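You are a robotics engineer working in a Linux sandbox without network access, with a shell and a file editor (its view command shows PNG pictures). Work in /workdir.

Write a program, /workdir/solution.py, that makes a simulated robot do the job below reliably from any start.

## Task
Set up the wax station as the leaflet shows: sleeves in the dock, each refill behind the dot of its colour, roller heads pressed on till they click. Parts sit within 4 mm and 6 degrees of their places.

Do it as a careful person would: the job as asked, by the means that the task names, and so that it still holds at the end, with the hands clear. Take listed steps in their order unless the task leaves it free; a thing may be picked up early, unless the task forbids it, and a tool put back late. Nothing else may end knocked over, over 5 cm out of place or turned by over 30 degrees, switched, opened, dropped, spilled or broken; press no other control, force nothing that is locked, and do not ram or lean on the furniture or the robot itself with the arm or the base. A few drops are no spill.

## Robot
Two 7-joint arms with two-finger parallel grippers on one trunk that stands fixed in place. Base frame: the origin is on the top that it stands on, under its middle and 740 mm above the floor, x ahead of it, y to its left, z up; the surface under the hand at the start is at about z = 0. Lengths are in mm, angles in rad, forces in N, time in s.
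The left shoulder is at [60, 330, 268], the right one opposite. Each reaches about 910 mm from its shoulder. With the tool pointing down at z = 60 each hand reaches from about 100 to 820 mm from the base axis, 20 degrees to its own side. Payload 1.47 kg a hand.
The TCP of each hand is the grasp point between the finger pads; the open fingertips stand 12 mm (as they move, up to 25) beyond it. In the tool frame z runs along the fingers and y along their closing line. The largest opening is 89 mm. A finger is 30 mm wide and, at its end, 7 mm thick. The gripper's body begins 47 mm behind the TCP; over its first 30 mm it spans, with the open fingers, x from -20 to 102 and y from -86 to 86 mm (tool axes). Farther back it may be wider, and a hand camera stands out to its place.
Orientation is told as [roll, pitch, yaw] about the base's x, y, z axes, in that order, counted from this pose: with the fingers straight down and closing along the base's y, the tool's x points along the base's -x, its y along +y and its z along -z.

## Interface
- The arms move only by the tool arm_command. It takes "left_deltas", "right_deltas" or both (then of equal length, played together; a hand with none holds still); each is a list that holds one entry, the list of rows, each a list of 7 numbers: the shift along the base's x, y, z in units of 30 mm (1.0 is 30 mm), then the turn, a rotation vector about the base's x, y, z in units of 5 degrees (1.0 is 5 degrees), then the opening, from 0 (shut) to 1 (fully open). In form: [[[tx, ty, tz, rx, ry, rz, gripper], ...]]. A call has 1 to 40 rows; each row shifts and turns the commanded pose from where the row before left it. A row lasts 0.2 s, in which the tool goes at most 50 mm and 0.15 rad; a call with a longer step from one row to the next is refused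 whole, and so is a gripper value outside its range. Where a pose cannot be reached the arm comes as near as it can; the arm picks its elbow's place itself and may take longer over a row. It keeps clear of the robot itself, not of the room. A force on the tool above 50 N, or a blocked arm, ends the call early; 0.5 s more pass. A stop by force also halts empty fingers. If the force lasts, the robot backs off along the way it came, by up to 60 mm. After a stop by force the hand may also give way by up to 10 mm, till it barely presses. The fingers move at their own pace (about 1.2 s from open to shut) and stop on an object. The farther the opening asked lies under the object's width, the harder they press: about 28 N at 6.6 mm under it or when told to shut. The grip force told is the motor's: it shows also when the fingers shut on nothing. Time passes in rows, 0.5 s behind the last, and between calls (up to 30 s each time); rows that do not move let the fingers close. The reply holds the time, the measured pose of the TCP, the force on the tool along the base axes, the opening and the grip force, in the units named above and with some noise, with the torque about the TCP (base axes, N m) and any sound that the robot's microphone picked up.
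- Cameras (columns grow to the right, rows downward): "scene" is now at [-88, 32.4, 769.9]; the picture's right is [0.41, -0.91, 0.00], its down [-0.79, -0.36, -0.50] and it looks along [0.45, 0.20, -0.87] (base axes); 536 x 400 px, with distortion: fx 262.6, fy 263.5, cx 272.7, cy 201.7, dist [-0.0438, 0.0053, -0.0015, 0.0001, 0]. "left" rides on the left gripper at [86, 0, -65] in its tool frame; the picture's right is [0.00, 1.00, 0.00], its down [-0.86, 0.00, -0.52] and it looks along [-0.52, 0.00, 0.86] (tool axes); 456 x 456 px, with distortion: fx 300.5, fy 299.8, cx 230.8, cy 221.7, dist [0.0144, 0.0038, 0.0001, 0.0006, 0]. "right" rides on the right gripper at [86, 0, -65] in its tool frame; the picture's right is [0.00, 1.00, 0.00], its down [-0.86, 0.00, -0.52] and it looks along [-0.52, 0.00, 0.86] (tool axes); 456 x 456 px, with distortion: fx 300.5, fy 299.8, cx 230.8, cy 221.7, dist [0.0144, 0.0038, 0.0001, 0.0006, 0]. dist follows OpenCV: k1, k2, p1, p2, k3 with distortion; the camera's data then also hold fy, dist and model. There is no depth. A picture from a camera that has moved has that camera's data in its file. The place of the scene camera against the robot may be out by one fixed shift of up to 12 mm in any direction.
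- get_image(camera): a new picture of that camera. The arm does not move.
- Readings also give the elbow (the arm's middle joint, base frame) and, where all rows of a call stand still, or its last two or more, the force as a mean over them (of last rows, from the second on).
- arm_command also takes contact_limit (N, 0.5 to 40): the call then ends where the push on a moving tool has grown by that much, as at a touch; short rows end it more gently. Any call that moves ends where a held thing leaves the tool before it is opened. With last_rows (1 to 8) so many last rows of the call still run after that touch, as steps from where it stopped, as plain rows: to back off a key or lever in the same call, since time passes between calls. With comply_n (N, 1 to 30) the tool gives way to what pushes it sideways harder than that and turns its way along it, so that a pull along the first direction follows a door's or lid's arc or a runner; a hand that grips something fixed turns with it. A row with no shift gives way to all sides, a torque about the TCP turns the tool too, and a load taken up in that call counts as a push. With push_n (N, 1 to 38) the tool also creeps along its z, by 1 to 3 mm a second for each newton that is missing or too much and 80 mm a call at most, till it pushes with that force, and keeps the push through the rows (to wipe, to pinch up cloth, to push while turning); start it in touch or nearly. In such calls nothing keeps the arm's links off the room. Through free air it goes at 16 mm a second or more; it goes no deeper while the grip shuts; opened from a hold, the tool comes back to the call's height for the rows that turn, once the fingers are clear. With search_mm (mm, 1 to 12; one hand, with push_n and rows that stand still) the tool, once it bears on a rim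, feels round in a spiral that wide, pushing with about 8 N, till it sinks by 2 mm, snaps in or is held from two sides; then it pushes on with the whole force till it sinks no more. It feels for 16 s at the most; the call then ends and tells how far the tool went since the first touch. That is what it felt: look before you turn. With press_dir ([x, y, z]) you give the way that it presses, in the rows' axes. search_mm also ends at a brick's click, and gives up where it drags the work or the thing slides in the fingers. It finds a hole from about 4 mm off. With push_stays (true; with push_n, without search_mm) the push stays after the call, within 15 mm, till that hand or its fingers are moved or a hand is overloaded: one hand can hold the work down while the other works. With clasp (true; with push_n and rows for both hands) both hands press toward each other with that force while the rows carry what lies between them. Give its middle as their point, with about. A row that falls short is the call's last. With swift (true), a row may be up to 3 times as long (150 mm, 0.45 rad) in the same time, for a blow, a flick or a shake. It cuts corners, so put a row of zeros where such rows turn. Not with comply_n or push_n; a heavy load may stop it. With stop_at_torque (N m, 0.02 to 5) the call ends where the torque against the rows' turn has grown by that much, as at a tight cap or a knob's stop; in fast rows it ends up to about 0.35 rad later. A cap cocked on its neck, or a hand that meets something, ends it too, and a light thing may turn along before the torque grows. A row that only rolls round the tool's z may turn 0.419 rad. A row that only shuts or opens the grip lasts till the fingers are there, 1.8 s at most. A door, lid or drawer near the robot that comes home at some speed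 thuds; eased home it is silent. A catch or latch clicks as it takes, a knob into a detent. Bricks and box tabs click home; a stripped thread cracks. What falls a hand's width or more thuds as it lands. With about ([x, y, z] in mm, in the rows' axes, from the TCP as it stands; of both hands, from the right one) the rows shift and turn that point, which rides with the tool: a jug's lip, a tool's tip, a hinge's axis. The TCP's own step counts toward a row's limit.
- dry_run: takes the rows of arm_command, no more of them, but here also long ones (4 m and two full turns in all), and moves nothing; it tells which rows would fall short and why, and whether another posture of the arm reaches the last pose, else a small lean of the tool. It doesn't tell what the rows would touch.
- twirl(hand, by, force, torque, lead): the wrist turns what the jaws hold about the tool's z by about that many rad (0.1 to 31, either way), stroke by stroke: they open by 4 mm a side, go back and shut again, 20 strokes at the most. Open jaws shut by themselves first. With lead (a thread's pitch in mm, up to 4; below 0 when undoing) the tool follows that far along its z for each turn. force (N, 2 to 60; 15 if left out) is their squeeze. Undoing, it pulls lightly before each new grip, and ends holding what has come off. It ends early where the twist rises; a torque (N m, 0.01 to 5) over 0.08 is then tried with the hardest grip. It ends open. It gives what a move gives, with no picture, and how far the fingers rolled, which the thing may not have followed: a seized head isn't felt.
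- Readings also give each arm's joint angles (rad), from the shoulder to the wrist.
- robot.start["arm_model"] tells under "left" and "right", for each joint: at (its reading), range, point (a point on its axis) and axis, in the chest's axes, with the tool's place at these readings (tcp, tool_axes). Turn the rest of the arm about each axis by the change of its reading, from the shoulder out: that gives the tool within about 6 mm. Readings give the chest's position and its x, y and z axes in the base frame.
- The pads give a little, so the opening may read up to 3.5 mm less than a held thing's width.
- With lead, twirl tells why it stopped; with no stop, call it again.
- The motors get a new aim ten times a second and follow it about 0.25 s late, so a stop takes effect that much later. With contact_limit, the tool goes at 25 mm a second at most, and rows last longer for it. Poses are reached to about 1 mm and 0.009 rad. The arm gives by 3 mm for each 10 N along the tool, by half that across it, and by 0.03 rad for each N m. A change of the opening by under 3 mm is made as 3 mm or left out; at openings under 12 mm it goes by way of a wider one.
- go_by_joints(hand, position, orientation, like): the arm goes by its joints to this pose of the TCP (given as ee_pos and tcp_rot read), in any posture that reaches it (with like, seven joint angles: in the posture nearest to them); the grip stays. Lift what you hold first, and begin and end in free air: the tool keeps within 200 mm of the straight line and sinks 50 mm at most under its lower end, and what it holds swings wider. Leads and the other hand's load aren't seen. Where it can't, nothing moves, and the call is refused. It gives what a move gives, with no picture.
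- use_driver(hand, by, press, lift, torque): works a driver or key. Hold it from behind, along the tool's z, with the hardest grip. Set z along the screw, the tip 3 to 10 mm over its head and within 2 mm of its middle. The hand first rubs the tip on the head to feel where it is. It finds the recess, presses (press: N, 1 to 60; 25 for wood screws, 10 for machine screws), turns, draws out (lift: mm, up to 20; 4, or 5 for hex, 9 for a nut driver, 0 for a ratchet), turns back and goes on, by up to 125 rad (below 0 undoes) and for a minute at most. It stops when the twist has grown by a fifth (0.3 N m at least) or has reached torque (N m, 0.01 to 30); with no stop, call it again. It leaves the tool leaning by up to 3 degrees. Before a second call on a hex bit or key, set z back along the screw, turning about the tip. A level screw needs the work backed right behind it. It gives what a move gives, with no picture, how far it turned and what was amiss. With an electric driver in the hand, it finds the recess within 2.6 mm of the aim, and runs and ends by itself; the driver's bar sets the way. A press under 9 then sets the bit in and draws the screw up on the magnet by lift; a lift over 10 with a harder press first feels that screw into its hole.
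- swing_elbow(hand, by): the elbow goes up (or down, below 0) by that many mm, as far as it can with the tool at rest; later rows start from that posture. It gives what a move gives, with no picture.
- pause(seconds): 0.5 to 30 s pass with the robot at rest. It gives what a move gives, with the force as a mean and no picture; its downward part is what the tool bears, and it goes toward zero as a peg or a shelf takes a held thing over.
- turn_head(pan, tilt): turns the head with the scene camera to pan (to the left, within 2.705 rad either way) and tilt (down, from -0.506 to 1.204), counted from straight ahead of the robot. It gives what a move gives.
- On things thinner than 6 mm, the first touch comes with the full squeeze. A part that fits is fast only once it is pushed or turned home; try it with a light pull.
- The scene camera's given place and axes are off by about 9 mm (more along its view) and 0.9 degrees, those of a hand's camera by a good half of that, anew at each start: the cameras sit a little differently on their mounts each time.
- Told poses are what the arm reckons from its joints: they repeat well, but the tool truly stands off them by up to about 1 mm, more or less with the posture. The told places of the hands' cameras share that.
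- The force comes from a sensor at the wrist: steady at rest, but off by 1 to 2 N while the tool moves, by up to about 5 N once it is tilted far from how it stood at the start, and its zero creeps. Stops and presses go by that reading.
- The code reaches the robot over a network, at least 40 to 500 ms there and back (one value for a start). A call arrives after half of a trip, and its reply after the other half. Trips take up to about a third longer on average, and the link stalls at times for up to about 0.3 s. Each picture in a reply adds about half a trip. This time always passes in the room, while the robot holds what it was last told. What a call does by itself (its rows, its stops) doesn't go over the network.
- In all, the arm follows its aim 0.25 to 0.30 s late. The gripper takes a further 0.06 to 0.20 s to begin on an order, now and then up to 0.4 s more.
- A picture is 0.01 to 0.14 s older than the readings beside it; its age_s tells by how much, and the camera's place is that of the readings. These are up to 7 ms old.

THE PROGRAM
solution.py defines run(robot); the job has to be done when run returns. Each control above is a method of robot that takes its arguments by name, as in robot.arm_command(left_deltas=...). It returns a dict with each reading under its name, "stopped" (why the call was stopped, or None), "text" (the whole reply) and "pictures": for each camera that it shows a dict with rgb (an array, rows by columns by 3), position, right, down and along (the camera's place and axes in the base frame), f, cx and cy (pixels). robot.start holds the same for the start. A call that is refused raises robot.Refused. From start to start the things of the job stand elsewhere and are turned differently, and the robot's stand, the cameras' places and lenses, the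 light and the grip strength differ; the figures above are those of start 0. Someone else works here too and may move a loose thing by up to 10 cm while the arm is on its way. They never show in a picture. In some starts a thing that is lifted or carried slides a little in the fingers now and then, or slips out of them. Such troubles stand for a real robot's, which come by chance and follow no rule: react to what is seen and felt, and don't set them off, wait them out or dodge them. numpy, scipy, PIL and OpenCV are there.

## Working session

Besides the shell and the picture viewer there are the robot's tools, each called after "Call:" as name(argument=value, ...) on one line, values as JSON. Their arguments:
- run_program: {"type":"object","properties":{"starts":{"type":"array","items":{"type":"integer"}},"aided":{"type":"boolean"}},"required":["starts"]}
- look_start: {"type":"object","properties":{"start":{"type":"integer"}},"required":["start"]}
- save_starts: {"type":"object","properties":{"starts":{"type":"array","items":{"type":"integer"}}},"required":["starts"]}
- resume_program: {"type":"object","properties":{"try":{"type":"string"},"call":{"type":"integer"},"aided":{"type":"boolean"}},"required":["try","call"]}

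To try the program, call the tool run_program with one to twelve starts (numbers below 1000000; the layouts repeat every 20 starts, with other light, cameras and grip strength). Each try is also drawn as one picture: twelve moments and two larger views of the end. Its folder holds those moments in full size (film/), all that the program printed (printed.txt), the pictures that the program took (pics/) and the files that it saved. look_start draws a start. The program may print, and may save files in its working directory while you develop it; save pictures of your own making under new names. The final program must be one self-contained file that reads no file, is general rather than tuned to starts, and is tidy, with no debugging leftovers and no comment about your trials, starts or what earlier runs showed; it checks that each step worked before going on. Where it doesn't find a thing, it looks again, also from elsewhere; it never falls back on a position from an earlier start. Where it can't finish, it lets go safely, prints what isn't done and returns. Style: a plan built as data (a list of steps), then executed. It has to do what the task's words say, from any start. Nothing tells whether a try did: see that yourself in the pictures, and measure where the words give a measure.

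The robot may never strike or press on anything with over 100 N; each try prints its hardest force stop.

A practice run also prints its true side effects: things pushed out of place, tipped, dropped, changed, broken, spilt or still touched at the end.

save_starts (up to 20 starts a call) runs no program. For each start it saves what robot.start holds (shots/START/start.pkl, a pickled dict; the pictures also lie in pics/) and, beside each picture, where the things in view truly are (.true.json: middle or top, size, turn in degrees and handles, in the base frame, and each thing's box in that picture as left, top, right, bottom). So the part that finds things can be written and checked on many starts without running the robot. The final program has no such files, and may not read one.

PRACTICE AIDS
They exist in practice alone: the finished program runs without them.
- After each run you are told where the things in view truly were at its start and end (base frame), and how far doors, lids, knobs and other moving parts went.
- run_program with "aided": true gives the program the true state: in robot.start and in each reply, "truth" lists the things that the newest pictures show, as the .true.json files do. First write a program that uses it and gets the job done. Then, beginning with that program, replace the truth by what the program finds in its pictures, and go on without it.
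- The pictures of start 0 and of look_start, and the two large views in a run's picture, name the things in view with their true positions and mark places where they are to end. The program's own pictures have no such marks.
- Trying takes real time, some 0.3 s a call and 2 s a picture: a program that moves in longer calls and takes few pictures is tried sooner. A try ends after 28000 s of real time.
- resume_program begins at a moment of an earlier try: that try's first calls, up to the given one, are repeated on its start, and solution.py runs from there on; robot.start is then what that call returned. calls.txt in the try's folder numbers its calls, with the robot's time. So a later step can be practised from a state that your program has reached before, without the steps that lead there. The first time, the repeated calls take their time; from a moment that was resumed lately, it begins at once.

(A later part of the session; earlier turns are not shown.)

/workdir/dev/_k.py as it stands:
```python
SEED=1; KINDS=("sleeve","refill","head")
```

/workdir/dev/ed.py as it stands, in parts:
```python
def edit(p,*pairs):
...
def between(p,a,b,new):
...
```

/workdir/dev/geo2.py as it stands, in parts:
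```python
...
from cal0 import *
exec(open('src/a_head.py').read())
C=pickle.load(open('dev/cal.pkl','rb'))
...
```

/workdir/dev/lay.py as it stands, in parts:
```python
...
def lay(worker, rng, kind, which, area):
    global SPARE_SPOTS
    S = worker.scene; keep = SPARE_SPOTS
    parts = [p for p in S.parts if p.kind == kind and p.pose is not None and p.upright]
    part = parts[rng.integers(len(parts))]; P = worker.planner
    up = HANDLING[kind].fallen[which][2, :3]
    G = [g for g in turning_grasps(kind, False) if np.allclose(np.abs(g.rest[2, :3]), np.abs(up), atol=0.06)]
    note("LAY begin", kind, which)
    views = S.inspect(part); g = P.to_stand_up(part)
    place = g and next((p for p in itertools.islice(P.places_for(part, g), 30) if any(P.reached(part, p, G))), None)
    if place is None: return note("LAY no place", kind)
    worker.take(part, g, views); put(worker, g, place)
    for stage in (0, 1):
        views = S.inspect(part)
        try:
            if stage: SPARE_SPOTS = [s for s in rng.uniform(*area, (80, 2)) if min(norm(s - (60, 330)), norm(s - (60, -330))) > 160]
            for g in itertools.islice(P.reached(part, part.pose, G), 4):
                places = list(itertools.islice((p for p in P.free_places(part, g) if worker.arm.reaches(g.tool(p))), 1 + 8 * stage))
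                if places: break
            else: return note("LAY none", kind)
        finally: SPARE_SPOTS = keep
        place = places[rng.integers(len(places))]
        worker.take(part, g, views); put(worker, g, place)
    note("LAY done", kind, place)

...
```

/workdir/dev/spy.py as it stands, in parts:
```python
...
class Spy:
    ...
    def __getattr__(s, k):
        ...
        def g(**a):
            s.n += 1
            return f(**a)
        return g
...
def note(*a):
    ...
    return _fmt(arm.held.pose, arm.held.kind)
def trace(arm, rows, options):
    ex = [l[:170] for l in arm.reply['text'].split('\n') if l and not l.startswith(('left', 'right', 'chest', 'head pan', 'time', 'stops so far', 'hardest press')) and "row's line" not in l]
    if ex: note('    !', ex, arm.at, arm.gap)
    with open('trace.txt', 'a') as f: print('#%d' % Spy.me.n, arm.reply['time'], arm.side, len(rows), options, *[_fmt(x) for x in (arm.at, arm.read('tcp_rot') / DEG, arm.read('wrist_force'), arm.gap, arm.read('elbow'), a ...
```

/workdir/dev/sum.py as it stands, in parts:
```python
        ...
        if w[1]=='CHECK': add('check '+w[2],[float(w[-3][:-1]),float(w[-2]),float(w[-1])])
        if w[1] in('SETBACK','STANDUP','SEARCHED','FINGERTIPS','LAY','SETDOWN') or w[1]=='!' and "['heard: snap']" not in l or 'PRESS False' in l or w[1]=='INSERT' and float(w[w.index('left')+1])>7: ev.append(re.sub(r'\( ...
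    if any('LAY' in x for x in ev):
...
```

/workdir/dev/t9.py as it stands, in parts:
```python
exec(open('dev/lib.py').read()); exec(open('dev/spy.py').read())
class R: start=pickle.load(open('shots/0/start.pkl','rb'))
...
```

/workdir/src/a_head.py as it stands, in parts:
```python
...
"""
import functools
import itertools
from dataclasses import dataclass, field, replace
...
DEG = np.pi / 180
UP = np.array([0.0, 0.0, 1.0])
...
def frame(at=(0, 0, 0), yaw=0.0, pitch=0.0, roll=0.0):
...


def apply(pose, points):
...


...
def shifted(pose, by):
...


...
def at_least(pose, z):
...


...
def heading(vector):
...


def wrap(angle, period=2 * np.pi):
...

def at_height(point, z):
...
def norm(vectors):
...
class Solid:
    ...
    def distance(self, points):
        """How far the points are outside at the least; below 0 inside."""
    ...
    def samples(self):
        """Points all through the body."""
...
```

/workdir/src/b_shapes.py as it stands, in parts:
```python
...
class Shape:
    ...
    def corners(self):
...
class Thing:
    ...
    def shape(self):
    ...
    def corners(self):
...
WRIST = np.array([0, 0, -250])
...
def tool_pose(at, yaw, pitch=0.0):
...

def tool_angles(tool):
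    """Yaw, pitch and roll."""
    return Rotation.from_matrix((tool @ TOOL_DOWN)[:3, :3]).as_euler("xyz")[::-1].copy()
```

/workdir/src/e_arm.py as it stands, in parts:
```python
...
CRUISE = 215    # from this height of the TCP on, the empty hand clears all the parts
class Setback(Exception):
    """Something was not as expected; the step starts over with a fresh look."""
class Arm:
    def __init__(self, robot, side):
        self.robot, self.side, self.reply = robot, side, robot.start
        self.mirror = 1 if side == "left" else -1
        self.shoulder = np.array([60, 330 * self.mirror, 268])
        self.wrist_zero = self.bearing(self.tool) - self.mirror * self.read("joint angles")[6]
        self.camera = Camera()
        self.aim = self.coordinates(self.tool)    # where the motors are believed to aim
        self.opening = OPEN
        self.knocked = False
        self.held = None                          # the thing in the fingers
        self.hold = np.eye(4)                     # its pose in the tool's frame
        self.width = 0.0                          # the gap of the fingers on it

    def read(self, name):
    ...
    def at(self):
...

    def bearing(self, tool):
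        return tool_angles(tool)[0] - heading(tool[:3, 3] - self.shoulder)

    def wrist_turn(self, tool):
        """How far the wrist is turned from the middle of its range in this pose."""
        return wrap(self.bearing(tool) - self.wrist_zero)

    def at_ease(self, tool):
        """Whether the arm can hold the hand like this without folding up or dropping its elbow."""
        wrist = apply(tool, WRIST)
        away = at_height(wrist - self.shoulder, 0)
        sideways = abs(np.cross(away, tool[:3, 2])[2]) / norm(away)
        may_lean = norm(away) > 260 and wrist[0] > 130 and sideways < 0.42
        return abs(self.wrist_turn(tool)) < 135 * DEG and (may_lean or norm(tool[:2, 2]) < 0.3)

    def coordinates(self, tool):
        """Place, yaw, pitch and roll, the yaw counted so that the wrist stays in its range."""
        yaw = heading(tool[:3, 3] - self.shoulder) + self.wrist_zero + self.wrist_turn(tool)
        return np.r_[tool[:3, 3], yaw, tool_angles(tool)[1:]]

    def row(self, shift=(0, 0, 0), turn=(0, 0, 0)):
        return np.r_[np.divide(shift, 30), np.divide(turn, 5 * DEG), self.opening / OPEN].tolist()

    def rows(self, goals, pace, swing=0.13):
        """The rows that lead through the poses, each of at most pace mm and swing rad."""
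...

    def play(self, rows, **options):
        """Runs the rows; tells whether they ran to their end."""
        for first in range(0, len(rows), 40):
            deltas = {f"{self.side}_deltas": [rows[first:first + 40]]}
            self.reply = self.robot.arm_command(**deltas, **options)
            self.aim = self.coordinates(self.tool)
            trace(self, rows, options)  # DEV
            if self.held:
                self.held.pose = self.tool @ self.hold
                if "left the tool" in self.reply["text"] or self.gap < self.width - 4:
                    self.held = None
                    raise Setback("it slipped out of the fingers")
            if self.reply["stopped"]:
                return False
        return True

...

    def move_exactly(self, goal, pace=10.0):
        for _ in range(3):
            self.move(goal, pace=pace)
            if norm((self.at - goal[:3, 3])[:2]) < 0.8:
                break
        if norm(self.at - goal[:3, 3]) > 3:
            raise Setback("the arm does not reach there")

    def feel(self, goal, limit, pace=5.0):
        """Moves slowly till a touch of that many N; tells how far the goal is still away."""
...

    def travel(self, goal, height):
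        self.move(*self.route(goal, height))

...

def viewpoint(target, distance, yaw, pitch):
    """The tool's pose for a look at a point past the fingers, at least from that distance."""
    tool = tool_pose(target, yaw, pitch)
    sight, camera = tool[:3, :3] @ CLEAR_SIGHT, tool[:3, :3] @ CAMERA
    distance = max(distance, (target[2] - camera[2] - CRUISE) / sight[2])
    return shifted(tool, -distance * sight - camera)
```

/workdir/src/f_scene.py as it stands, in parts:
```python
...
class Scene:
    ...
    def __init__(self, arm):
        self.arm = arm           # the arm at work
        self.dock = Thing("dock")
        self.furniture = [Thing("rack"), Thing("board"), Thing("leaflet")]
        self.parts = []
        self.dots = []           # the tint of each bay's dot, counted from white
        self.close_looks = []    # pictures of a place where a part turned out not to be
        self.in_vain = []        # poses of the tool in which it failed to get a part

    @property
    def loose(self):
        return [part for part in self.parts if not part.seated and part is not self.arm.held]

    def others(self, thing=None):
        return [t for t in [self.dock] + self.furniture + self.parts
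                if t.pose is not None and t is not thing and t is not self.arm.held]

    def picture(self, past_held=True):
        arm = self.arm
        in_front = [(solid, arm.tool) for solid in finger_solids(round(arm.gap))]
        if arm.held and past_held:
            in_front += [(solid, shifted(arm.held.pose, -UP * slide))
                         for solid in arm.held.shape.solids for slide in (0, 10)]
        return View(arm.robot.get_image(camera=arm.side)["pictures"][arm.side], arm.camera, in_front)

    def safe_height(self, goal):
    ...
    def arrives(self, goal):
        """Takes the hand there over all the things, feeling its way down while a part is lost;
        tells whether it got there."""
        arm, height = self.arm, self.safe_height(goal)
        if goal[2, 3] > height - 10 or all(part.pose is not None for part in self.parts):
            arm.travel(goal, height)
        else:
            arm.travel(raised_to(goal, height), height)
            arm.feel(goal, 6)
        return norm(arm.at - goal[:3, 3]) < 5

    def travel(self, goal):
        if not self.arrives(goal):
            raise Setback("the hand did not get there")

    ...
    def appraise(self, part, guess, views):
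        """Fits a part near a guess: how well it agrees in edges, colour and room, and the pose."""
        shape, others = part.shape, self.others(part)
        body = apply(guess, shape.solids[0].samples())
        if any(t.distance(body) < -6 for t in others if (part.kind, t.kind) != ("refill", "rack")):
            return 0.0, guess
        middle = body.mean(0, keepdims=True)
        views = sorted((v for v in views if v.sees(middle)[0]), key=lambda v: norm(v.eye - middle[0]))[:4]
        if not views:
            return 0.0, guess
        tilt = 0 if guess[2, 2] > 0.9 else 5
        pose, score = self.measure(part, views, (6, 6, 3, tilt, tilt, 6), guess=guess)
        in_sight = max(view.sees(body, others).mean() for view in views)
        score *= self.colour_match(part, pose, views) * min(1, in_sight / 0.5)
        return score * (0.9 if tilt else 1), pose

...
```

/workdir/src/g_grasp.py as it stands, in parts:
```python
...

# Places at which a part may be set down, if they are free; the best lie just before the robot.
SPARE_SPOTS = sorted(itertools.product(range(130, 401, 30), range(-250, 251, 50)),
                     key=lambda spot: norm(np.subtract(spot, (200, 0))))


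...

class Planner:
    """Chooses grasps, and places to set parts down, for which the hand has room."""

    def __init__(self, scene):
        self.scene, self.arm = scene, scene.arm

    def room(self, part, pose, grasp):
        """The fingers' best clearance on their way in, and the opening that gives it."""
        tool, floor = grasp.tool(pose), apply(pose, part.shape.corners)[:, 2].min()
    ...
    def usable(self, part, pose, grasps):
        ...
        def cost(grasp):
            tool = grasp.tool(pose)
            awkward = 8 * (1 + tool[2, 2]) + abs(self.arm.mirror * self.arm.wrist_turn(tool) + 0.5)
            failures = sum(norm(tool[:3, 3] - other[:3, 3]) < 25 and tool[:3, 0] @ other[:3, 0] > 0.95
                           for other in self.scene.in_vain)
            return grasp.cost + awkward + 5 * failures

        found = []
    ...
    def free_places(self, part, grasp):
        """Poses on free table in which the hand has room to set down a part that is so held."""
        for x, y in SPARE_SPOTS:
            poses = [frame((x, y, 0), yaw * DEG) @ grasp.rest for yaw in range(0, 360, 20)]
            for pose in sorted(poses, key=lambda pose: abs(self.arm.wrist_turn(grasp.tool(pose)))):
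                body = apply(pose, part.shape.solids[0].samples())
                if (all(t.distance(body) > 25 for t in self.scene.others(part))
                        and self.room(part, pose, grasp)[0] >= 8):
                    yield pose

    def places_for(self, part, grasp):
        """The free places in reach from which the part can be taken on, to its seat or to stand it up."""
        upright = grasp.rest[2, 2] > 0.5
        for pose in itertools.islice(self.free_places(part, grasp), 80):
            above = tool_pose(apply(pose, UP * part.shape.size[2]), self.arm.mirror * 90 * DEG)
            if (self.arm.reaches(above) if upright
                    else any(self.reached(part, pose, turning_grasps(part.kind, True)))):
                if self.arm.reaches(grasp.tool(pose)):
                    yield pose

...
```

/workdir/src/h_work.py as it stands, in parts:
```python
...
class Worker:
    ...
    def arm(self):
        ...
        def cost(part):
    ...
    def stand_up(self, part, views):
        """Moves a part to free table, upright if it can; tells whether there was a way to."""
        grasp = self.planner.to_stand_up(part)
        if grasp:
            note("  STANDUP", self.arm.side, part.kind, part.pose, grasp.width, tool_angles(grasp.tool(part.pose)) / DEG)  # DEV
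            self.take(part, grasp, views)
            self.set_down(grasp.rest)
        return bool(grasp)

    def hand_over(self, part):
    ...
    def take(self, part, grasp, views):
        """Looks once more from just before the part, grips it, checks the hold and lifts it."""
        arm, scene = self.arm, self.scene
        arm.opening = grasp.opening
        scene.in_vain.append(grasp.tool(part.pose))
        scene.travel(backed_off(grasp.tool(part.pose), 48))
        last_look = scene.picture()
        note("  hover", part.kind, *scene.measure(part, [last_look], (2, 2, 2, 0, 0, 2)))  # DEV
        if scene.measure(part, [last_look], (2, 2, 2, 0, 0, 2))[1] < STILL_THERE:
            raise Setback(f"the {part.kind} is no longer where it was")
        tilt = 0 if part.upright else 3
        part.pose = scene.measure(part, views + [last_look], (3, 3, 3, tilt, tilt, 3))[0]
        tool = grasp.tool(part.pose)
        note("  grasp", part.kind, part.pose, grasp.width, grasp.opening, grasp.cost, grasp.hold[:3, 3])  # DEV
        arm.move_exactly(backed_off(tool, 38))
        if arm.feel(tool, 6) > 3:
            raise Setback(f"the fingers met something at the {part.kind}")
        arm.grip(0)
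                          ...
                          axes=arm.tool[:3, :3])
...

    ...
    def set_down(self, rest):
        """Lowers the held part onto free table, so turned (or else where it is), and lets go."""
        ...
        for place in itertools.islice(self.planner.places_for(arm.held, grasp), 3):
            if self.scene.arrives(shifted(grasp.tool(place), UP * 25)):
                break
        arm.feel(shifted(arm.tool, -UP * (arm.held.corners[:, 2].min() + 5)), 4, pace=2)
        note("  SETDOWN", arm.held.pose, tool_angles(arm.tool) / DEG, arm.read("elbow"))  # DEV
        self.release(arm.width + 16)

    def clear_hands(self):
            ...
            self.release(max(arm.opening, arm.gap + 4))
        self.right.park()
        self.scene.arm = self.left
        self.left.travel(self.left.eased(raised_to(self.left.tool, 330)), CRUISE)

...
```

```bash
cd /workdir && python3 - <<'E'
exec(open('dev/ed.py').read())
between('e_arm.py','    def bearing(self, tool):','    def row(self','''    def bearing(self, tool):
        """The direction from the shoulder to the wrist."""
        return heading(apply(tool, WRIST) - self.shoulder)

    def wrist_turn(self, tool):
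        """How far the wrist is turned from the middle of its range in this pose."""
        return wrap(tool_angles(tool)[0] - self.bearing(tool) - self.wrist_zero)

    def at_ease(self, tool):
        """Whether the arm can hold the hand like this without folding up or bending its wrist over."""
        wrist = apply(tool, WRIST)
        away = at_height(wrist - self.shoulder, 0)
        may_lean = norm(away) > 280 and wrist[0] > 130 and away @ tool[:3, 2] < 0.15 * norm(away)
        return abs(self.wrist_turn(tool)) < 135 * DEG and (may_lean or lean(tool) < 17 * DEG)

    def coordinates(self, tool):
        """Place, yaw, pitch and roll, the yaw counted so that the wrist stays in its range."""
        yaw = self.bearing(tool) + self.wrist_zero + self.wrist_turn(tool)
        return np.r_[tool[:3, 3], yaw, tool_angles(tool)[1:]]

''')
edit('e_arm.py','''        self.wrist_zero = self.bearing(self.tool) - self.mirror * self.read("joint angles")[6]
''','''        self.first_posture = self.read("joint angles")
        self.wrist_zero = tool_angles(self.tool)[0] - self.bearing(self.tool) - self.mirror * self.first_posture[6]
''')
between('e_arm.py','    def play(self, rows','    def move_exactly','''    def heed(self, reply):
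        """Takes in the robot's reply to a move; tells whether the move ran to its end."""
        self.reply = reply
        self.aim = self.coordinates(self.tool)
        trace(self)  # DEV
        if self.held:
            self.held.pose = self.tool @ self.hold
            if "left the tool" in reply["text"] or self.gap < self.width - 4:
                self.held = None
                raise Setback("it slipped out of the fingers")
        return not reply["stopped"]

    def play(self, rows, **options):
        """Runs the rows; tells whether they ran to their end."""
        calls = [{f"{self.side}_deltas": [rows[first:first + 40]]} for first in range(0, len(rows), 40)]
        return all(self.heed(self.robot.arm_command(**deltas, **options)) for deltas in calls)

    def move(self, *goals, pace=40.0):
        """Moves through free air, only slowly once it has knocked on something; tells whether it
        got there."""
        caution = {"contact_limit": 12} if self.knocked else {}
        if not self.play(self.rows(goals, pace) + [self.row()], **caution):
            self.knocked = True
            raise Setback("the arm was stopped on its way")
        miss = self.aim - self.coordinates(goals[-1])
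        arrived = norm(miss[:3]) < 5 and norm(wrap(miss[3:])) < 3 * DEG
        if arrived and norm(miss) < 2:    # that little is mostly play in the joints
            self.aim -= 0.6 * miss
        return arrived

''')
between('e_arm.py','    def travel(self, goal, height):','def viewpoint','''    def move_with_elbow_up(self, goal):
        arrived = self.move(goal)
        if self.read("elbow")[2] < 470:
            self.heed(self.robot.swing_elbow(hand=self.side, by=300))
        return arrived

    def travel(self, goal, height):
        """Goes up, across and down, higher up if that way is out of reach; tells whether it got there."""
        leaning = max(lean(self.tool), lean(goal)) > 29 * DEG    # then the elbow tends to drop
        for more in (0, 70):
            route = self.route(goal, height + more)
            if all(map(self.move_with_elbow_up, route)) if leaning else self.move(*route):
                return True
        return False

    def unwind(self):
        """Brings the arm back to its first posture if its joints have wound away from it."""
        turned = np.abs(self.read("joint angles"))
        if max(turned[0], turned[2]) > 2.3 or turned[4] > 1.7:
            place = [260, 130 * self.mirror, 360]
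            self.travel(tool_pose(place, tool_angles(self.tool)[0]), 320)
            note("  UNWIND", self.at, self.read("joint angles"))  # DEV
            if self.at[2] > 330:
                with contextlib.suppress(self.robot.Refused):
                    self.heed(self.robot.go_by_joints(hand=self.side, position=place, like=list(self.first_posture),
                                                      orientation=[0, 0, 90 * self.mirror * DEG]))

    def park(self):
        """Takes the hand out of the other arm's way."""
        place = np.array([260, 560 * self.mirror, 340])
        self.travel(tool_pose(place, 120 * self.mirror * DEG), height=340)
        if norm(self.at - place) > 40:
            raise Setback(f"the {self.side} arm does not get out of the way")


''')
edit('a_head.py','import functools\n','import contextlib\nimport functools\n')
edit('b_shapes.py','def tool_angles(tool):','''def lean(tool):
    """The angle between the fingers and straight down."""
    return np.arccos(np.clip(-tool[2, 2], -1, 1))


def tool_angles(tool):''','''    @property
    def upright(self):
        return self.pose[2, 2] > np.cos(2 * DEG)
''','''    @property
    def upright(self):
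        return self.pose[2, 2] > np.cos(2 * DEG)

    @property
    def level(self):
        """Whether it rests flat on one of its faces."""
        return np.abs(self.pose[2, :3]).max() > np.cos(2 * DEG)
''')
between('f_scene.py','''        if goal[2, 3] > height - 10 or all(''','    def travel(self, goal):','''        if goal[2, 3] > height - 10 or all(part.pose is not None for part in self.parts):
            return arm.travel(goal, height)
        return arm.travel(at_least(goal, CRUISE), height) and arm.feel(goal, 6) < 5

''')
edit('f_scene.py','tilt = 0 if guess[2, 2] > 0.9 else 5','fallen = guess[2, 2] < 0.9\n        tilt = 5 if fallen and part.kind == "head" else 0','(0.9 if tilt else 1)','(0.9 if fallen else 1)')
edit('h_work.py','tilt = 0 if part.upright else 3','tilt = 0 if part.level else 3',
'''            if self.scene.arrives(shifted(grasp.tool(place), UP * 25)):
                break
        arm.feel(shifted(arm.tool, -UP * (arm.held.corners[:, 2].min() + 5)), 4, pace=2)
''','''            self.scene.used.append(grasp.tool(place))
            if self.scene.arrives(shifted(grasp.tool(place), UP * 25)):
                break
        for limit in (4, 8):
            if (way := arm.held.corners[:, 2].min()) > 4:
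                arm.feel(shifted(arm.tool, -UP * (way + 5)), limit, pace=2)
''','''            self.set_down(grasp.rest)
''','''            self.set_down(grasp.rest)
            self.arm.unwind()
''','''        self.right.park()
        self.scene.arm = self.left
''','''        arm.unwind()
        self.right.park()
        self.scene.arm = self.left
''')
edit('f_scene.py','''        self.in_vain = []        # poses of the tool in which it failed to get a part
''','''        self.in_vain = []        # poses of the tool in which it failed to get a part
        self.used = []           # poses of the tool in which it has set a part down
''')
edit('g_grasp.py','''            failures = sum(norm(tool[:3, 3] - other[:3, 3]) < 25 and tool[:3, 0] @ other[:3, 0] > 0.95
                           for other in self.scene.in_vain)
            return grasp.cost + awkward + 5 * failures
''','''            return grasp.cost + awkward + 5 * count_alike(tool, self.scene.in_vain, 25)
''','''class Planner:''','''def count_alike(tool, others, within):
    return sum(norm(tool[:3, 3] - other[:3, 3]) < within and tool[:3, 0] @ other[:3, 0] > 0.95 for other in others)


class Planner:''','''SPARE_SPOTS = sorted(itertools.product(range(130, 401, 30), range(-250, 251, 50)),
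                     key=lambda spot: norm(np.subtract(spot, (200, 0))))
''','''SPARE_SPOTS = list(itertools.product(range(130, 401, 30), range(-250, 251, 50), [0]))
''',"if they are free; the best lie just before the robot.","if they are free.")
between('g_grasp.py','''        for x, y in SPARE_SPOTS:''','    def places_for','''        def cost(pose):
            tool = grasp.tool(pose)
            x, y, _ = apply(pose, UP * part.shape.size[2] / 2)
            return (np.hypot(x - 210, y) / 100 + max(190 - x, 0) / 40 + abs(self.arm.wrist_turn(tool))
                    + 2 * count_alike(tool, self.scene.used, 60))

        others = self.scene.others(part)
        poses = [frame(spot, yaw * DEG) @ grasp.rest for spot in SPARE_SPOTS
                 if all(t.distance([spot]) > 35 for t in others) for yaw in range(0, 360, 20)]
        for pose in sorted(poses, key=cost):
            body = apply(pose, part.shape.solids[0].samples())
            if all(t.distance(body) > 25 for t in others) and self.room(part, pose, grasp)[0] >= 8:
                yield pose

''')
s=open('dev/spy.py').read()
s=s.replace("def trace(arm, rows, options):","def trace(arm):\n    rows, options = Spy.me.last").replace("""            s.n += 1
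            return f(**a)""","""            s.n += 1; s.last = next((v[0] for q, v in a.items() if 'deltas' in q), []), {q: v for q, v in a.items() if 'deltas' not in q} if k == 'arm_command' else k
            return f(**a)""")
open('dev/spy.py','w').write(s)
s=open('dev/lay.py').read().replace("SPARE_SPOTS = [s for s","SPARE_SPOTS = [(*s, 0) for s"); open('dev/lay.py','w').write(s)
s=open('dev/sum.py').read().replace("'LAY','SETDOWN')","'LAY','SETDOWN','UNWIND')"); open('dev/sum.py','w').write(s)
E
python3 dev/t9.py left 17 "(150,120)" | cut -c1-150 | awk 'NR%2==0'; python3 dev/t9.py left 0 "(200,-220)" | cut -c1-150| awk 'NR%2==1'; python3 dev/build.py dev dev/_k.py dev/lay.py
```

```text
sleeve 1 0  | w38 [ 0 40]>[100 -50] @[160 150] t0 5 1.1s
sleeve 1 200  | w38 [20  0]>[100   0] @[160 150] t90 | w38 [100 -35]>[40 55] @[160  50] t0 10 2.4s
sleeve 2 0  | w62 [90  0]>[80  0] @[160 100] t90 | w62 [ 80 -35]>[40 55] @[160 100] t0 10 1.8s
sleeve 2 200  | w62 [110   0]>[20  0] @[130  50] t90 | w62 [20 35]>[100 -55] @[ 400 -100] t0 10 3.8s
refill 0 0  | w23 [0 0]>[100   0] @[190 100] t0 5 0.4s
refill 1 100  | w23 [100   0]>[40  0] @[160  50] t90 | w23 [40 40]>[100 -50] @[190 150] t0 10 1.6s
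refill 1 290  | w23 [110   0]>[80  0] @[160 100] t90 | w23 [ 80 -35]>[40 55] @[190  50] t0 10 4.8s
refill 2 100  | w49 [10 35]>[120 -55] @[ 400 -100] t0 5 1.5s
refill 2 290  | w49 [20  0]>[100   0] @[160 150] t90 | w49 [100 -35]>[40 55] @[160  50] t0 10 1.5s
head 1 0  | w25 [ 0 40]>[100 -25] @[160 150] t25 5 1.8s
head 1 200  | w25 [ 20 -15]>[20 50] @[ 340 -250] t25 5 1.9s
head 2 0  | w51 [ 90 -25]>[20 55] @[ 400 -200] t30 5 1.6s
head 2 200  | w51 [110   0]>[0 0] @[190 100] t110 | w51 [ 0 40]>[120 -40] @[ 400 -100] t30 10 6.7s
head 3 0  | w51 [ 90 -20]>[20 40] @[ 370 -250] t110 | w51 [-160   60]>[120 -35] @[ 400 -100] t15 10 6.3s
head 3 200  | w51 [110 -25]>[20 55] @[ 370 -250] t110 | w51 [-160   60]>[120 -35] @[ 400 -100] t15 10 9.0s
sleeve 0 0  | w38 [0 0]>[100   0] @[190   0] t0 5 0.4s
sleeve 1 100  | w38 [100   0]>[40  0] @[190  50] t90 | w38 [-140  -35]>[60 55] @[190 -50] t0 10 2.4s
sleeve 1 290  | w38 [110 -35]>[60 55] @[190 -50] t0 5 0.3s
sleeve 2 100  | w62 [10 35]>[100 -55] @[190  50] t0 5 1.1s
sleeve 2 290  | w62 [20  0]>[80  0] @[190  50] t90 | w62 [ 80 -35]>[40 55] @[190  50] t0 10 0.8s
refill 1 0  | w23 [ 0 35]>[100 -55] @[190   0] t0 5 0.6s
refill 1 200  | w23 [20  0]>[100   0] @[190   0] t90 | w23 [100 -35]>[60 55] @[190 -50] t0 10 0.6s
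refill 2 0  | w49 [ 90 -35]>[60 55] @[190 -50] t0 5 0.3s
refill 2 200  | w49 [110   0]>[40  0] @[190  50] t90 | w49 [40 35]>[100 -55] @[190   0] t0 10 1.6s
head 0 0  | w25 [0 0]>[100   0] @[190   0] t0 5 1.0s
head 1 100  | w25 [100   0]>[60  0] @[190   0] t90 | w25 [60 40]>[100 -25] @[190   0] t25 10 1.6s
head 1 290  | w25 [110 -40]>[40 25] @[190   0] t25 5 0.4s
head 2 100  | w51 [10  0]>[60  0] @[190   0] t110 | w51 [-120  -35]>[40 50] @[190  50] t25 10 2.2s
head 2 290  | w51 [20  0]>[100   0] @[190   0] t110 | w51 [100 -25]>[40 55] @[190  50] t30 10 1.2s
head 3 100  | w25 [107 -34]>[40 55] @[190   0] t90 | w25 [ 40 -15]>[60 50] @[220  50] t25 10 1.0s
head 3 290  | w25 [103 -34]>[40 55] @[190   0] t90 | w25 [ 40 -15]>[60 50] @[220  50] t25 10 0.8s
1505 lines
```

Call:
run_program(starts=[17,3,6,8,18,19], aided=true)

```text
start 17: the program ran to its end; ended at 826 s after 619 calls; force stops 0; side effects: none; picture: runs/026_start17/film.png
truly, at the start (base frame, mm): wax heater dock middle [277.0, 196.0, 23.0], turned -89.0 degrees; heater sleeve middle [231.0, 553.0, 56.0], turned 56.0 degrees; honey wax refill middle [289.0, -94.0, 66.0], turned -78.0 degrees; heater sleeve middle [220.0, 470.0, 56.0], turned -90.0 degrees; aloe wax refill middle [305.0, -165.0, 66.0], turned -78.0 degrees; heater sleeve middle [220.0, 382.0, 56.0], turned -90.0 degrees; berry wax refill middle [274.0, -24.0, 66.0], turned -78.0 degrees; roller head middle [194.0, -33.0, 21.0], turned -78.0 degrees; roller head middle [211.0, -112.0, 21.0], turned -78.0 degrees; roller head middle [228.0, -190.0, 21.0], turned -78.0 degrees; wax station leaflet middle [479.0, 155.0, 133.0], turned -94.0 degrees; wax refill board middle [250.0, -103.0, 15.0], turned -78.0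 degrees
truly, at the end (base frame, mm): wax heater dock middle [277.0, 196.0, 23.0], turned -89.0 degrees; heater sleeve middle [284.0, 274.0, 68.0], turned -89.0 degrees; honey wax refill middle [284.0, 274.0, 88.0], turned -89.0 degrees; heater sleeve middle [288.0, 118.0, 68.0], turned 91.0 degrees; aloe wax refill middle [285.0, 196.0, 88.0], turned -89.0 degrees; heater sleeve middle [286.0, 196.0, 68.0], turned -89.0 degrees; berry wax refill middle [288.0, 119.0, 88.0], turned -89.0 degrees; roller head middle [284.0, 274.0, 153.0], turned -89.0 degrees; roller head middle [285.0, 197.0, 153.0], turned -89.0 degrees; roller head middle [288.0, 119.0, 153.0], turned -89.0 degrees; heater sleeve board middle [220.0, 470.0, 3.0], turned -90.0 degrees

start 3: the program ran to its end; ended at 1562 s after 821 calls; force stops 0; side effects: none; picture: runs/026_start3/film.png
truly, at the start (base frame, mm): wax heater dock middle [335.0, 175.0, 23.0], turned -79.0 degrees; heater sleeve middle [306.0, 563.0, 56.0], turned 151.0 degrees; honey wax refill middle [369.0, -100.0, 66.0], turned -85.0 degrees; heater sleeve middle [320.0, 470.0, 56.0], turned -90.0 degrees; aloe wax refill middle [375.0, -172.0, 66.0], turned -85.0 degrees; heater sleeve middle [317.0, 369.0, 56.0], turned 11.0 degrees; berry wax refill middle [363.0, -29.0, 66.0], turned -85.0 degrees; roller head middle [282.0, -28.0, 21.0], turned -85.0 degrees; roller head middle [289.0, -107.0, 21.0], turned -85.0 degrees; roller head middle [296.0, -187.0, 21.0], turned -85.0 degrees; wax station leaflet middle [558.0, 188.0, 133.0], turned -91.0 degrees; wax refill board middle [329.0, -104.0, 15.0], turned -85.0 degrees
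truly, at the end (base frame, mm): wax heater dock middle [336.0, 175.0, 23.0], turned -79.0 degrees; heater sleeve middle [329.0, 253.0, 68.0], turned 101.0 degrees; honey wax refill middle [329.0, 254.0, 88.0], turned -79.0 degrees; heater sleeve middle [343.0, 178.0, 68.0], turned -79.0 degrees; aloe wax refill middle [343.0, 178.0, 88.0], turned -79.0 degrees; heater sleeve middle [358.0, 100.0, 68.0], turned -79.0 degrees; berry wax refill middle [358.0, 101.0, 88.0], turned 101.0 degrees; roller head middle [329.0, 254.0, 153.0], turned -79.0 degrees; roller head middle [343.0, 178.0, 153.0], turned -79.0 degrees; roller head middle [358.0, 101.0, 154.0], turned -80.0 degrees; heater sleeve board middle [320.0, 470.0, 3.0], turned -90.0 degrees

start 6: the program ran to its end; ended at 1175 s after 607 calls; force stops 0; side effects: none; picture: runs/026_start6/film.png
truly, at the start (base frame, mm): wax heater dock middle [399.0, 136.0, 23.0], turned -94.0 degrees; heater sleeve middle [320.0, 508.0, 56.0], turned -90.0 degrees; honey wax refill middle [360.0, -140.0, 66.0], turned -90.0 degrees; heater sleeve middle [301.0, 410.0, 56.0], turned 75.0 degrees; aloe wax refill middle [360.0, -212.0, 66.0], turned -90.0 degrees; heater sleeve middle [320.0, 332.0, 56.0], turned -90.0 degrees; berry wax refill middle [360.0, -68.0, 66.0], turned -90.0 degrees; roller head middle [280.0, -60.0, 21.0], turned -90.0 degrees; roller head middle [269.0, -130.0, 21.0], turned 2.0 degrees; roller head middle [280.0, -220.0, 21.0], turned -90.0 degrees; wax station leaflet middle [567.0, 108.0, 133.0], turned -90.0 degrees; wax refill board middle [320.0, -140.0, 15.0], turned -90.0 degrees; heater sleeve board middle [320.0, 420.0, 3.0], turned -90.0 degrees
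truly, at the end (base frame, mm): wax heater dock middle [399.0, 136.0, 23.0], turned -94.0 degrees; heater sleeve middle [407.0, 136.0, 68.0], turned 86.0 degrees; honey wax refill middle [413.0, 213.0, 88.0], turned -94.0 degrees; heater sleeve middle [402.0, 59.0, 68.0], turned -94.0 degrees; aloe wax refill middle [407.0, 137.0, 88.0], turned -94.0 degrees; heater sleeve middle [413.0, 213.0, 68.0], turned -94.0 degrees; berry wax refill middle [402.0, 59.0, 88.0], turned -94.0 degrees; roller head middle [402.0, 59.0, 153.0], turned 85.0 degrees; roller head middle [407.0, 137.0, 153.0], turned 86.0 degrees; roller head middle [413.0, 213.0, 153.0], turned -95.0 degrees; heater sleeve board middle [320.0, 420.0, 3.0], turned -90.0 degrees

start 8: the program ran to its end; ended at 1097 s after 626 calls; force stops 0; side effects: none; picture: runs/026_start8/film.png
truly, at the start (base frame, mm): wax heater dock middle [338.0, 187.0, 23.0], turned -89.0 degrees; heater sleeve middle [305.0, 568.0, 56.0], turned -89.0 degrees; honey wax refill middle [360.0, -90.0, 66.0], turned -90.0 degrees; heater sleeve middle [321.0, 489.0, 56.0], turned -95.0 degrees; aloe wax refill middle [360.0, -162.0, 66.0], turned -90.0 degrees; heater sleeve middle [306.0, 380.0, 56.0], turned -129.0 degrees; berry wax refill middle [360.0, -18.0, 66.0], turned -90.0 degrees; roller head middle [280.0, -10.0, 21.0], turned -90.0 degrees; roller head middle [280.0, -90.0, 21.0], turned -90.0 degrees; roller head middle [280.0, -170.0, 21.0], turned -90.0 degrees; wax station leaflet middle [551.0, 250.0, 133.0], turned -94.0 degrees; wax refill board middle [320.0, -90.0, 15.0], turned -90.0 degrees; heater sleeve board middle [306.0, 480.0, 3.0], turned -89.0 degrees
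truly, at the end (base frame, mm): wax heater dock middle [338.0, 187.0, 23.0], turned -89.0 degrees; heater sleeve middle [346.0, 188.0, 68.0], turned 91.0 degrees; honey wax refill middle [345.0, 263.0, 88.0], turned -89.0 degrees; heater sleeve middle [349.0, 109.0, 68.0], turned -88.0 degrees; aloe wax refill middle [346.0, 188.0, 88.0], turned -89.0 degrees; heater sleeve middle [345.0, 264.0, 68.0], turned 91.0 degrees; berry wax refill middle [348.0, 109.0, 88.0], turned -88.0 degrees; roller head middle [345.0, 263.0, 153.0], turned -89.0 degrees; roller head middle [346.0, 188.0, 153.0], turned -88.0 degrees; roller head middle [348.0, 109.0, 153.0], turned -88.0 degrees; heater sleeve board middle [306.0, 480.0, 3.0], turned -89.0 degrees

start 18: the program ran to its end; ended at 1091 s after 654 calls; force stops 0; side effects: none; picture: runs/026_start18/film.png
truly, at the start (base frame, mm): wax heater dock middle [308.0, 94.0, 23.0], turned -94.0 degrees; heater sleeve middle [281.0, 482.0, 56.0], turned 156.0 degrees; honey wax refill middle [310.0, -190.0, 66.0], turned -90.0 degrees; heater sleeve middle [253.0, 356.0, 56.0], turned 18.0 degrees; aloe wax refill middle [310.0, -262.0, 66.0], turned -90.0 degrees; heater sleeve middle [270.0, 282.0, 56.0], turned -90.0 degrees; berry wax refill middle [310.0, -118.0, 66.0], turned -90.0 degrees; roller head middle [230.0, -110.0, 21.0], turned -90.0 degrees; roller head middle [221.0, -195.0, 21.0], turned -33.0 degrees; roller head middle [230.0, -270.0, 21.0], turned -90.0 degrees; wax station leaflet middle [502.0, 136.0, 133.0], turned -87.0 degrees; wax refill board middle [270.0, -190.0, 15.0], turned -90.0 degrees
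truly, at the end (base frame, mm): wax heater dock middle [308.0, 94.0, 23.0], turned -94.0 degrees; heater sleeve middle [310.0, 15.0, 68.0], turned 86.0 degrees; honey wax refill middle [321.0, 172.0, 88.0], turned -94.0 degrees; heater sleeve middle [316.0, 93.0, 68.0], turned -94.0 degrees; aloe wax refill middle [316.0, 94.0, 88.0], turned -94.0 degrees; heater sleeve middle [322.0, 171.0, 68.0], turned -94.0 degrees; berry wax refill middle [310.0, 15.0, 88.0], turned 86.0 degrees; roller head middle [321.0, 172.0, 153.0], turned -94.0 degrees; roller head middle [310.0, 15.0, 153.0], turned -94.0 degrees; roller head middle [316.0, 94.0, 153.0], turned -94.0 degrees; heater sleeve board middle [270.0, 370.0, 3.0], turned -90.0 degrees

start 19: the program ran to its end; ended at 1293 s after 704 calls; force stops 0; side effects: none; picture: runs/026_start19/film.png
truly, at the start (base frame, mm): wax heater dock middle [330.0, 85.0, 23.0], turned -83.0 degrees; heater sleeve middle [320.0, 458.0, 56.0], turned -90.0 degrees; honey wax refill middle [360.0, -190.0, 66.0], turned -90.0 degrees; heater sleeve middle [320.0, 370.0, 56.0], turned -90.0 degrees; aloe wax refill middle [360.0, -262.0, 66.0], turned -90.0 degrees; heater sleeve middle [300.0, 299.0, 56.0], turned -6.0 degrees; berry wax refill middle [360.0, -118.0, 66.0], turned -90.0 degrees; roller head middle [280.0, -110.0, 21.0], turned -90.0 degrees; roller head middle [280.0, -190.0, 21.0], turned -90.0 degrees; roller head middle [280.0, -270.0, 21.0], turned -90.0 degrees; wax station leaflet middle [527.0, 102.0, 133.0], turned -94.0 degrees; wax refill board middle [320.0, -190.0, 15.0], turned -90.0 degrees; heater sleeve board middle [320.0, 370.0, 3.0], turned -90.0 degrees
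truly, at the end (base frame, mm): wax heater dock middle [330.0, 85.0, 23.0], turned -83.0 degrees; heater sleeve middle [338.0, 87.0, 68.0], turned -83.0 degrees; honey wax refill middle [328.0, 165.0, 88.0], turned -83.0 degrees; heater sleeve middle [348.0, 10.0, 68.0], turned -83.0 degrees; aloe wax refill middle [338.0, 87.0, 88.0], turned -82.0 degrees; heater sleeve middle [328.0, 164.0, 68.0], turned -83.0 degrees; berry wax refill middle [348.0, 10.0, 88.0], turned -83.0 degrees; roller head middle [328.0, 165.0, 153.0], turned -82.0 degrees; roller head middle [348.0, 10.0, 153.0], turned 97.0 degrees; roller head middle [338.0, 87.0, 153.0], turned -83.0 degrees; heater sleeve board middle [320.0, 370.0, 3.0], turned -90.0 degrees
```

```bash
cd /workdir && python3 dev/sum.py 026 | grep -E "^026|^    " | head -120; wc -l src/*
```

```text
026_start17
    #131 LAY done sleeve <130 22 31 y60 t90>
    #166 LAY none refill
    #251 LAY no place head
    #325 STANDUP left sleeve <130 22 31 y59 t90> 38 [59 0 0]
    #336 SETDOWN <113 32 31 y-13 t90> [19 -0 -0] [61 325 566]
    #363 STANDUP left sleeve <113 32 31 y19 t90> 38 [19 35 0]
    #404 SETDOWN <130 150 -0 y100 t0> [100 -55 -0] [112 212 535]
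026_start18
    #124 LAY done sleeve <148 54 31 y-51 t90>
    #221 LAY done refill <109 224 11 y50 t90>
    #231 LAY no place head
    #232 UNWIND [259 131 359] [2 1 -2 2 0 1 -0]
    #307 STANDUP left sleeve <165 -45 31 y99 t90> 38 [99 0 0]
    #318 SETDOWN <166 -43 30 y15 t90> [60 -0 -0] [30 264 557]
    #333 STANDUP left sleeve <166 -43 31 y60 t90> 38 [60 35 0]
    #362 SETDOWN <190 50 -0 y80 t0> [80 -55 -0] [83 145 500]
    #461 STANDUP left refill <108 224 11 y50 t90> 49 [140 -10 0]
    #472 SETDOWN <200 107 11 y-9 t90> [80 -9 -0] [96 271 558]
    #485 STANDUP left refill <200 106 11 y-10 t90> 49 [79 -35 0]
    #511 SETDOWN <400 -149 -0 y110 t0> [-160 55 -0] [51 100 456]
    #521 UNWIND [260 130 360] [-1 0 2 2 -0 1 1]
026_start19
    #121 LAY done sleeve <208 -29 19 y-150 t90>
    #212 LAY done refill <191 -181 24 y80 t90>
    #261 LAY none head
    #335 STANDUP left sleeve <209 -29 19 y-150 t90> 62 [119 0 -0]
    #346 SETDOWN <138 -0 19 y90 t90> [0 -0 0] [248 341 499]
    #349 UNWIND [260 130 360] [2 -1 -0 2 -0 1 -1]
    #361 STANDUP left sleeve <138 -0 19 y90 t90> 62 [0 35 -0]
    #390 SETDOWN <220 99 -0 y-170 t0> [99 -55 0] [72 145 501]
    #399 UNWIND [259 130 360] [-1 0 2 2 -0 1 -0]
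    #486 STANDUP left refill <191 -182 24 y79 t90> 23 [79 0 0]
    #497 SETDOWN <161 -52 24 y104 t90> [59 -0 0] [88 283 561]
    #510 STANDUP left refill <161 -51 24 y59 t90> 23 [59 35 0]
    #537 SETDOWN <190 0 -0 y100 t0> [100 -55 -0] [180 134 457]
    #578 SETBACK head in bay 1 the head is no longer where it was
026_start3
    #116 LAY done sleeve <173 182 19 y50 t90>
    #204 LAY done refill <190 -81 11 y-170 t90>
    #308 LAY no place head
    #382 STANDUP left sleeve <173 183 19 y50 t90> 62 [140 0 0]
    #393 SETDOWN <195 192 19 y30 t90> [120 0 0] [52 342 564]
    #406 STANDUP left sleeve <195 193 19 y30 t90> 62 [120 0 0]
    #417 SETDOWN <211 198 19 y10 t90> [100 -0 -0] [41 338 565]
    #430 STANDUP left sleeve <211 199 19 y10 t90> 62 [100 -35 0]
    #453 SETDOWN <189 -150 -0 y-49 t0> [40 55 -0] [166 207 517]
    #549 STANDUP left refill <190 -82 10 y-169 t90> 49 [100 0 -0]
    #562 SETDOWN <161 -50 11 y149 t90> [59 -0 0] [87 272 558]
    #575 STANDUP left refill <161 -50 11 y150 t90> 49 [60 35 -0]
    #601 SETDOWN <190 -0 0 y-170 t0> [99 -55 0] [127 118 466]
    #624 SETBACK refill in bay 3 it slipped out of the fingers
    #650 STANDUP left refill <182 -25 11 y14 t90> 49 [104 -35 0]
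    #678 SETDOWN <189 -50 0 y-30 t0> [59 54 0] [96 288 560]
026_start6
    #120 LAY done sleeve <218 16 19 y-150 t90>
    #137 LAY SETBACK it slipped out of the fingers
    #219 LAY no place head
    #292 STANDUP left sleeve <217 16 19 y-150 t90> 62 [119 0 -0]
    #303 SETDOWN <165 -44 19 y150 t90> [59 0 -0] [102 278 558]
    #316 STANDUP left sleeve <165 -44 19 y150 t90> 62 [-119 -35 0]
    #342 SETDOWN <190 -0 -0 y-49 t0> [39 54 -0] [125 258 549]
    #364 SETBACK sleeve in bay 3 it slipped out of the fingers
    #485 SETBACK head in bay 1 the head is no longer where it was
026_start8
    #46 LAY SETBACK it slipped out of the fingers
    #146 LAY done refill <176 -37 11 y10 t90>
    #213 LAY no place head
    #264 SETBACK sleeve in bay 2 it slipped out of the fingers
    #314 STANDUP left sleeve <218 164 19 y156 t90> 62 [66 -15 0]
    #327 SETDOWN <151 17 18 y129 t90> [39 -15 0] [39 288 561]
    #340 STANDUP left sleeve <151 17 19 y130 t90> 62 [40 35 -0]
    #366 SETDOWN <189 100 -0 y-170 t0> [99 -55 -0] [197 201 499]
    #411 STANDUP left refill <175 -37 10 y10 t90> 49 [100 -35 0]
    #437 SETDOWN <190 -50 0 y-30 t0> [60 55 0] [96 284 560]
  134 src/a_head.py
  153 src/b_shapes.py
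  146 src/c_view.py
   49 src/d_search.py
  196 src/e_arm.py
  291 src/f_scene.py
  156 src/g_grasp.py
  281 src/h_work.py
 1406 total
```

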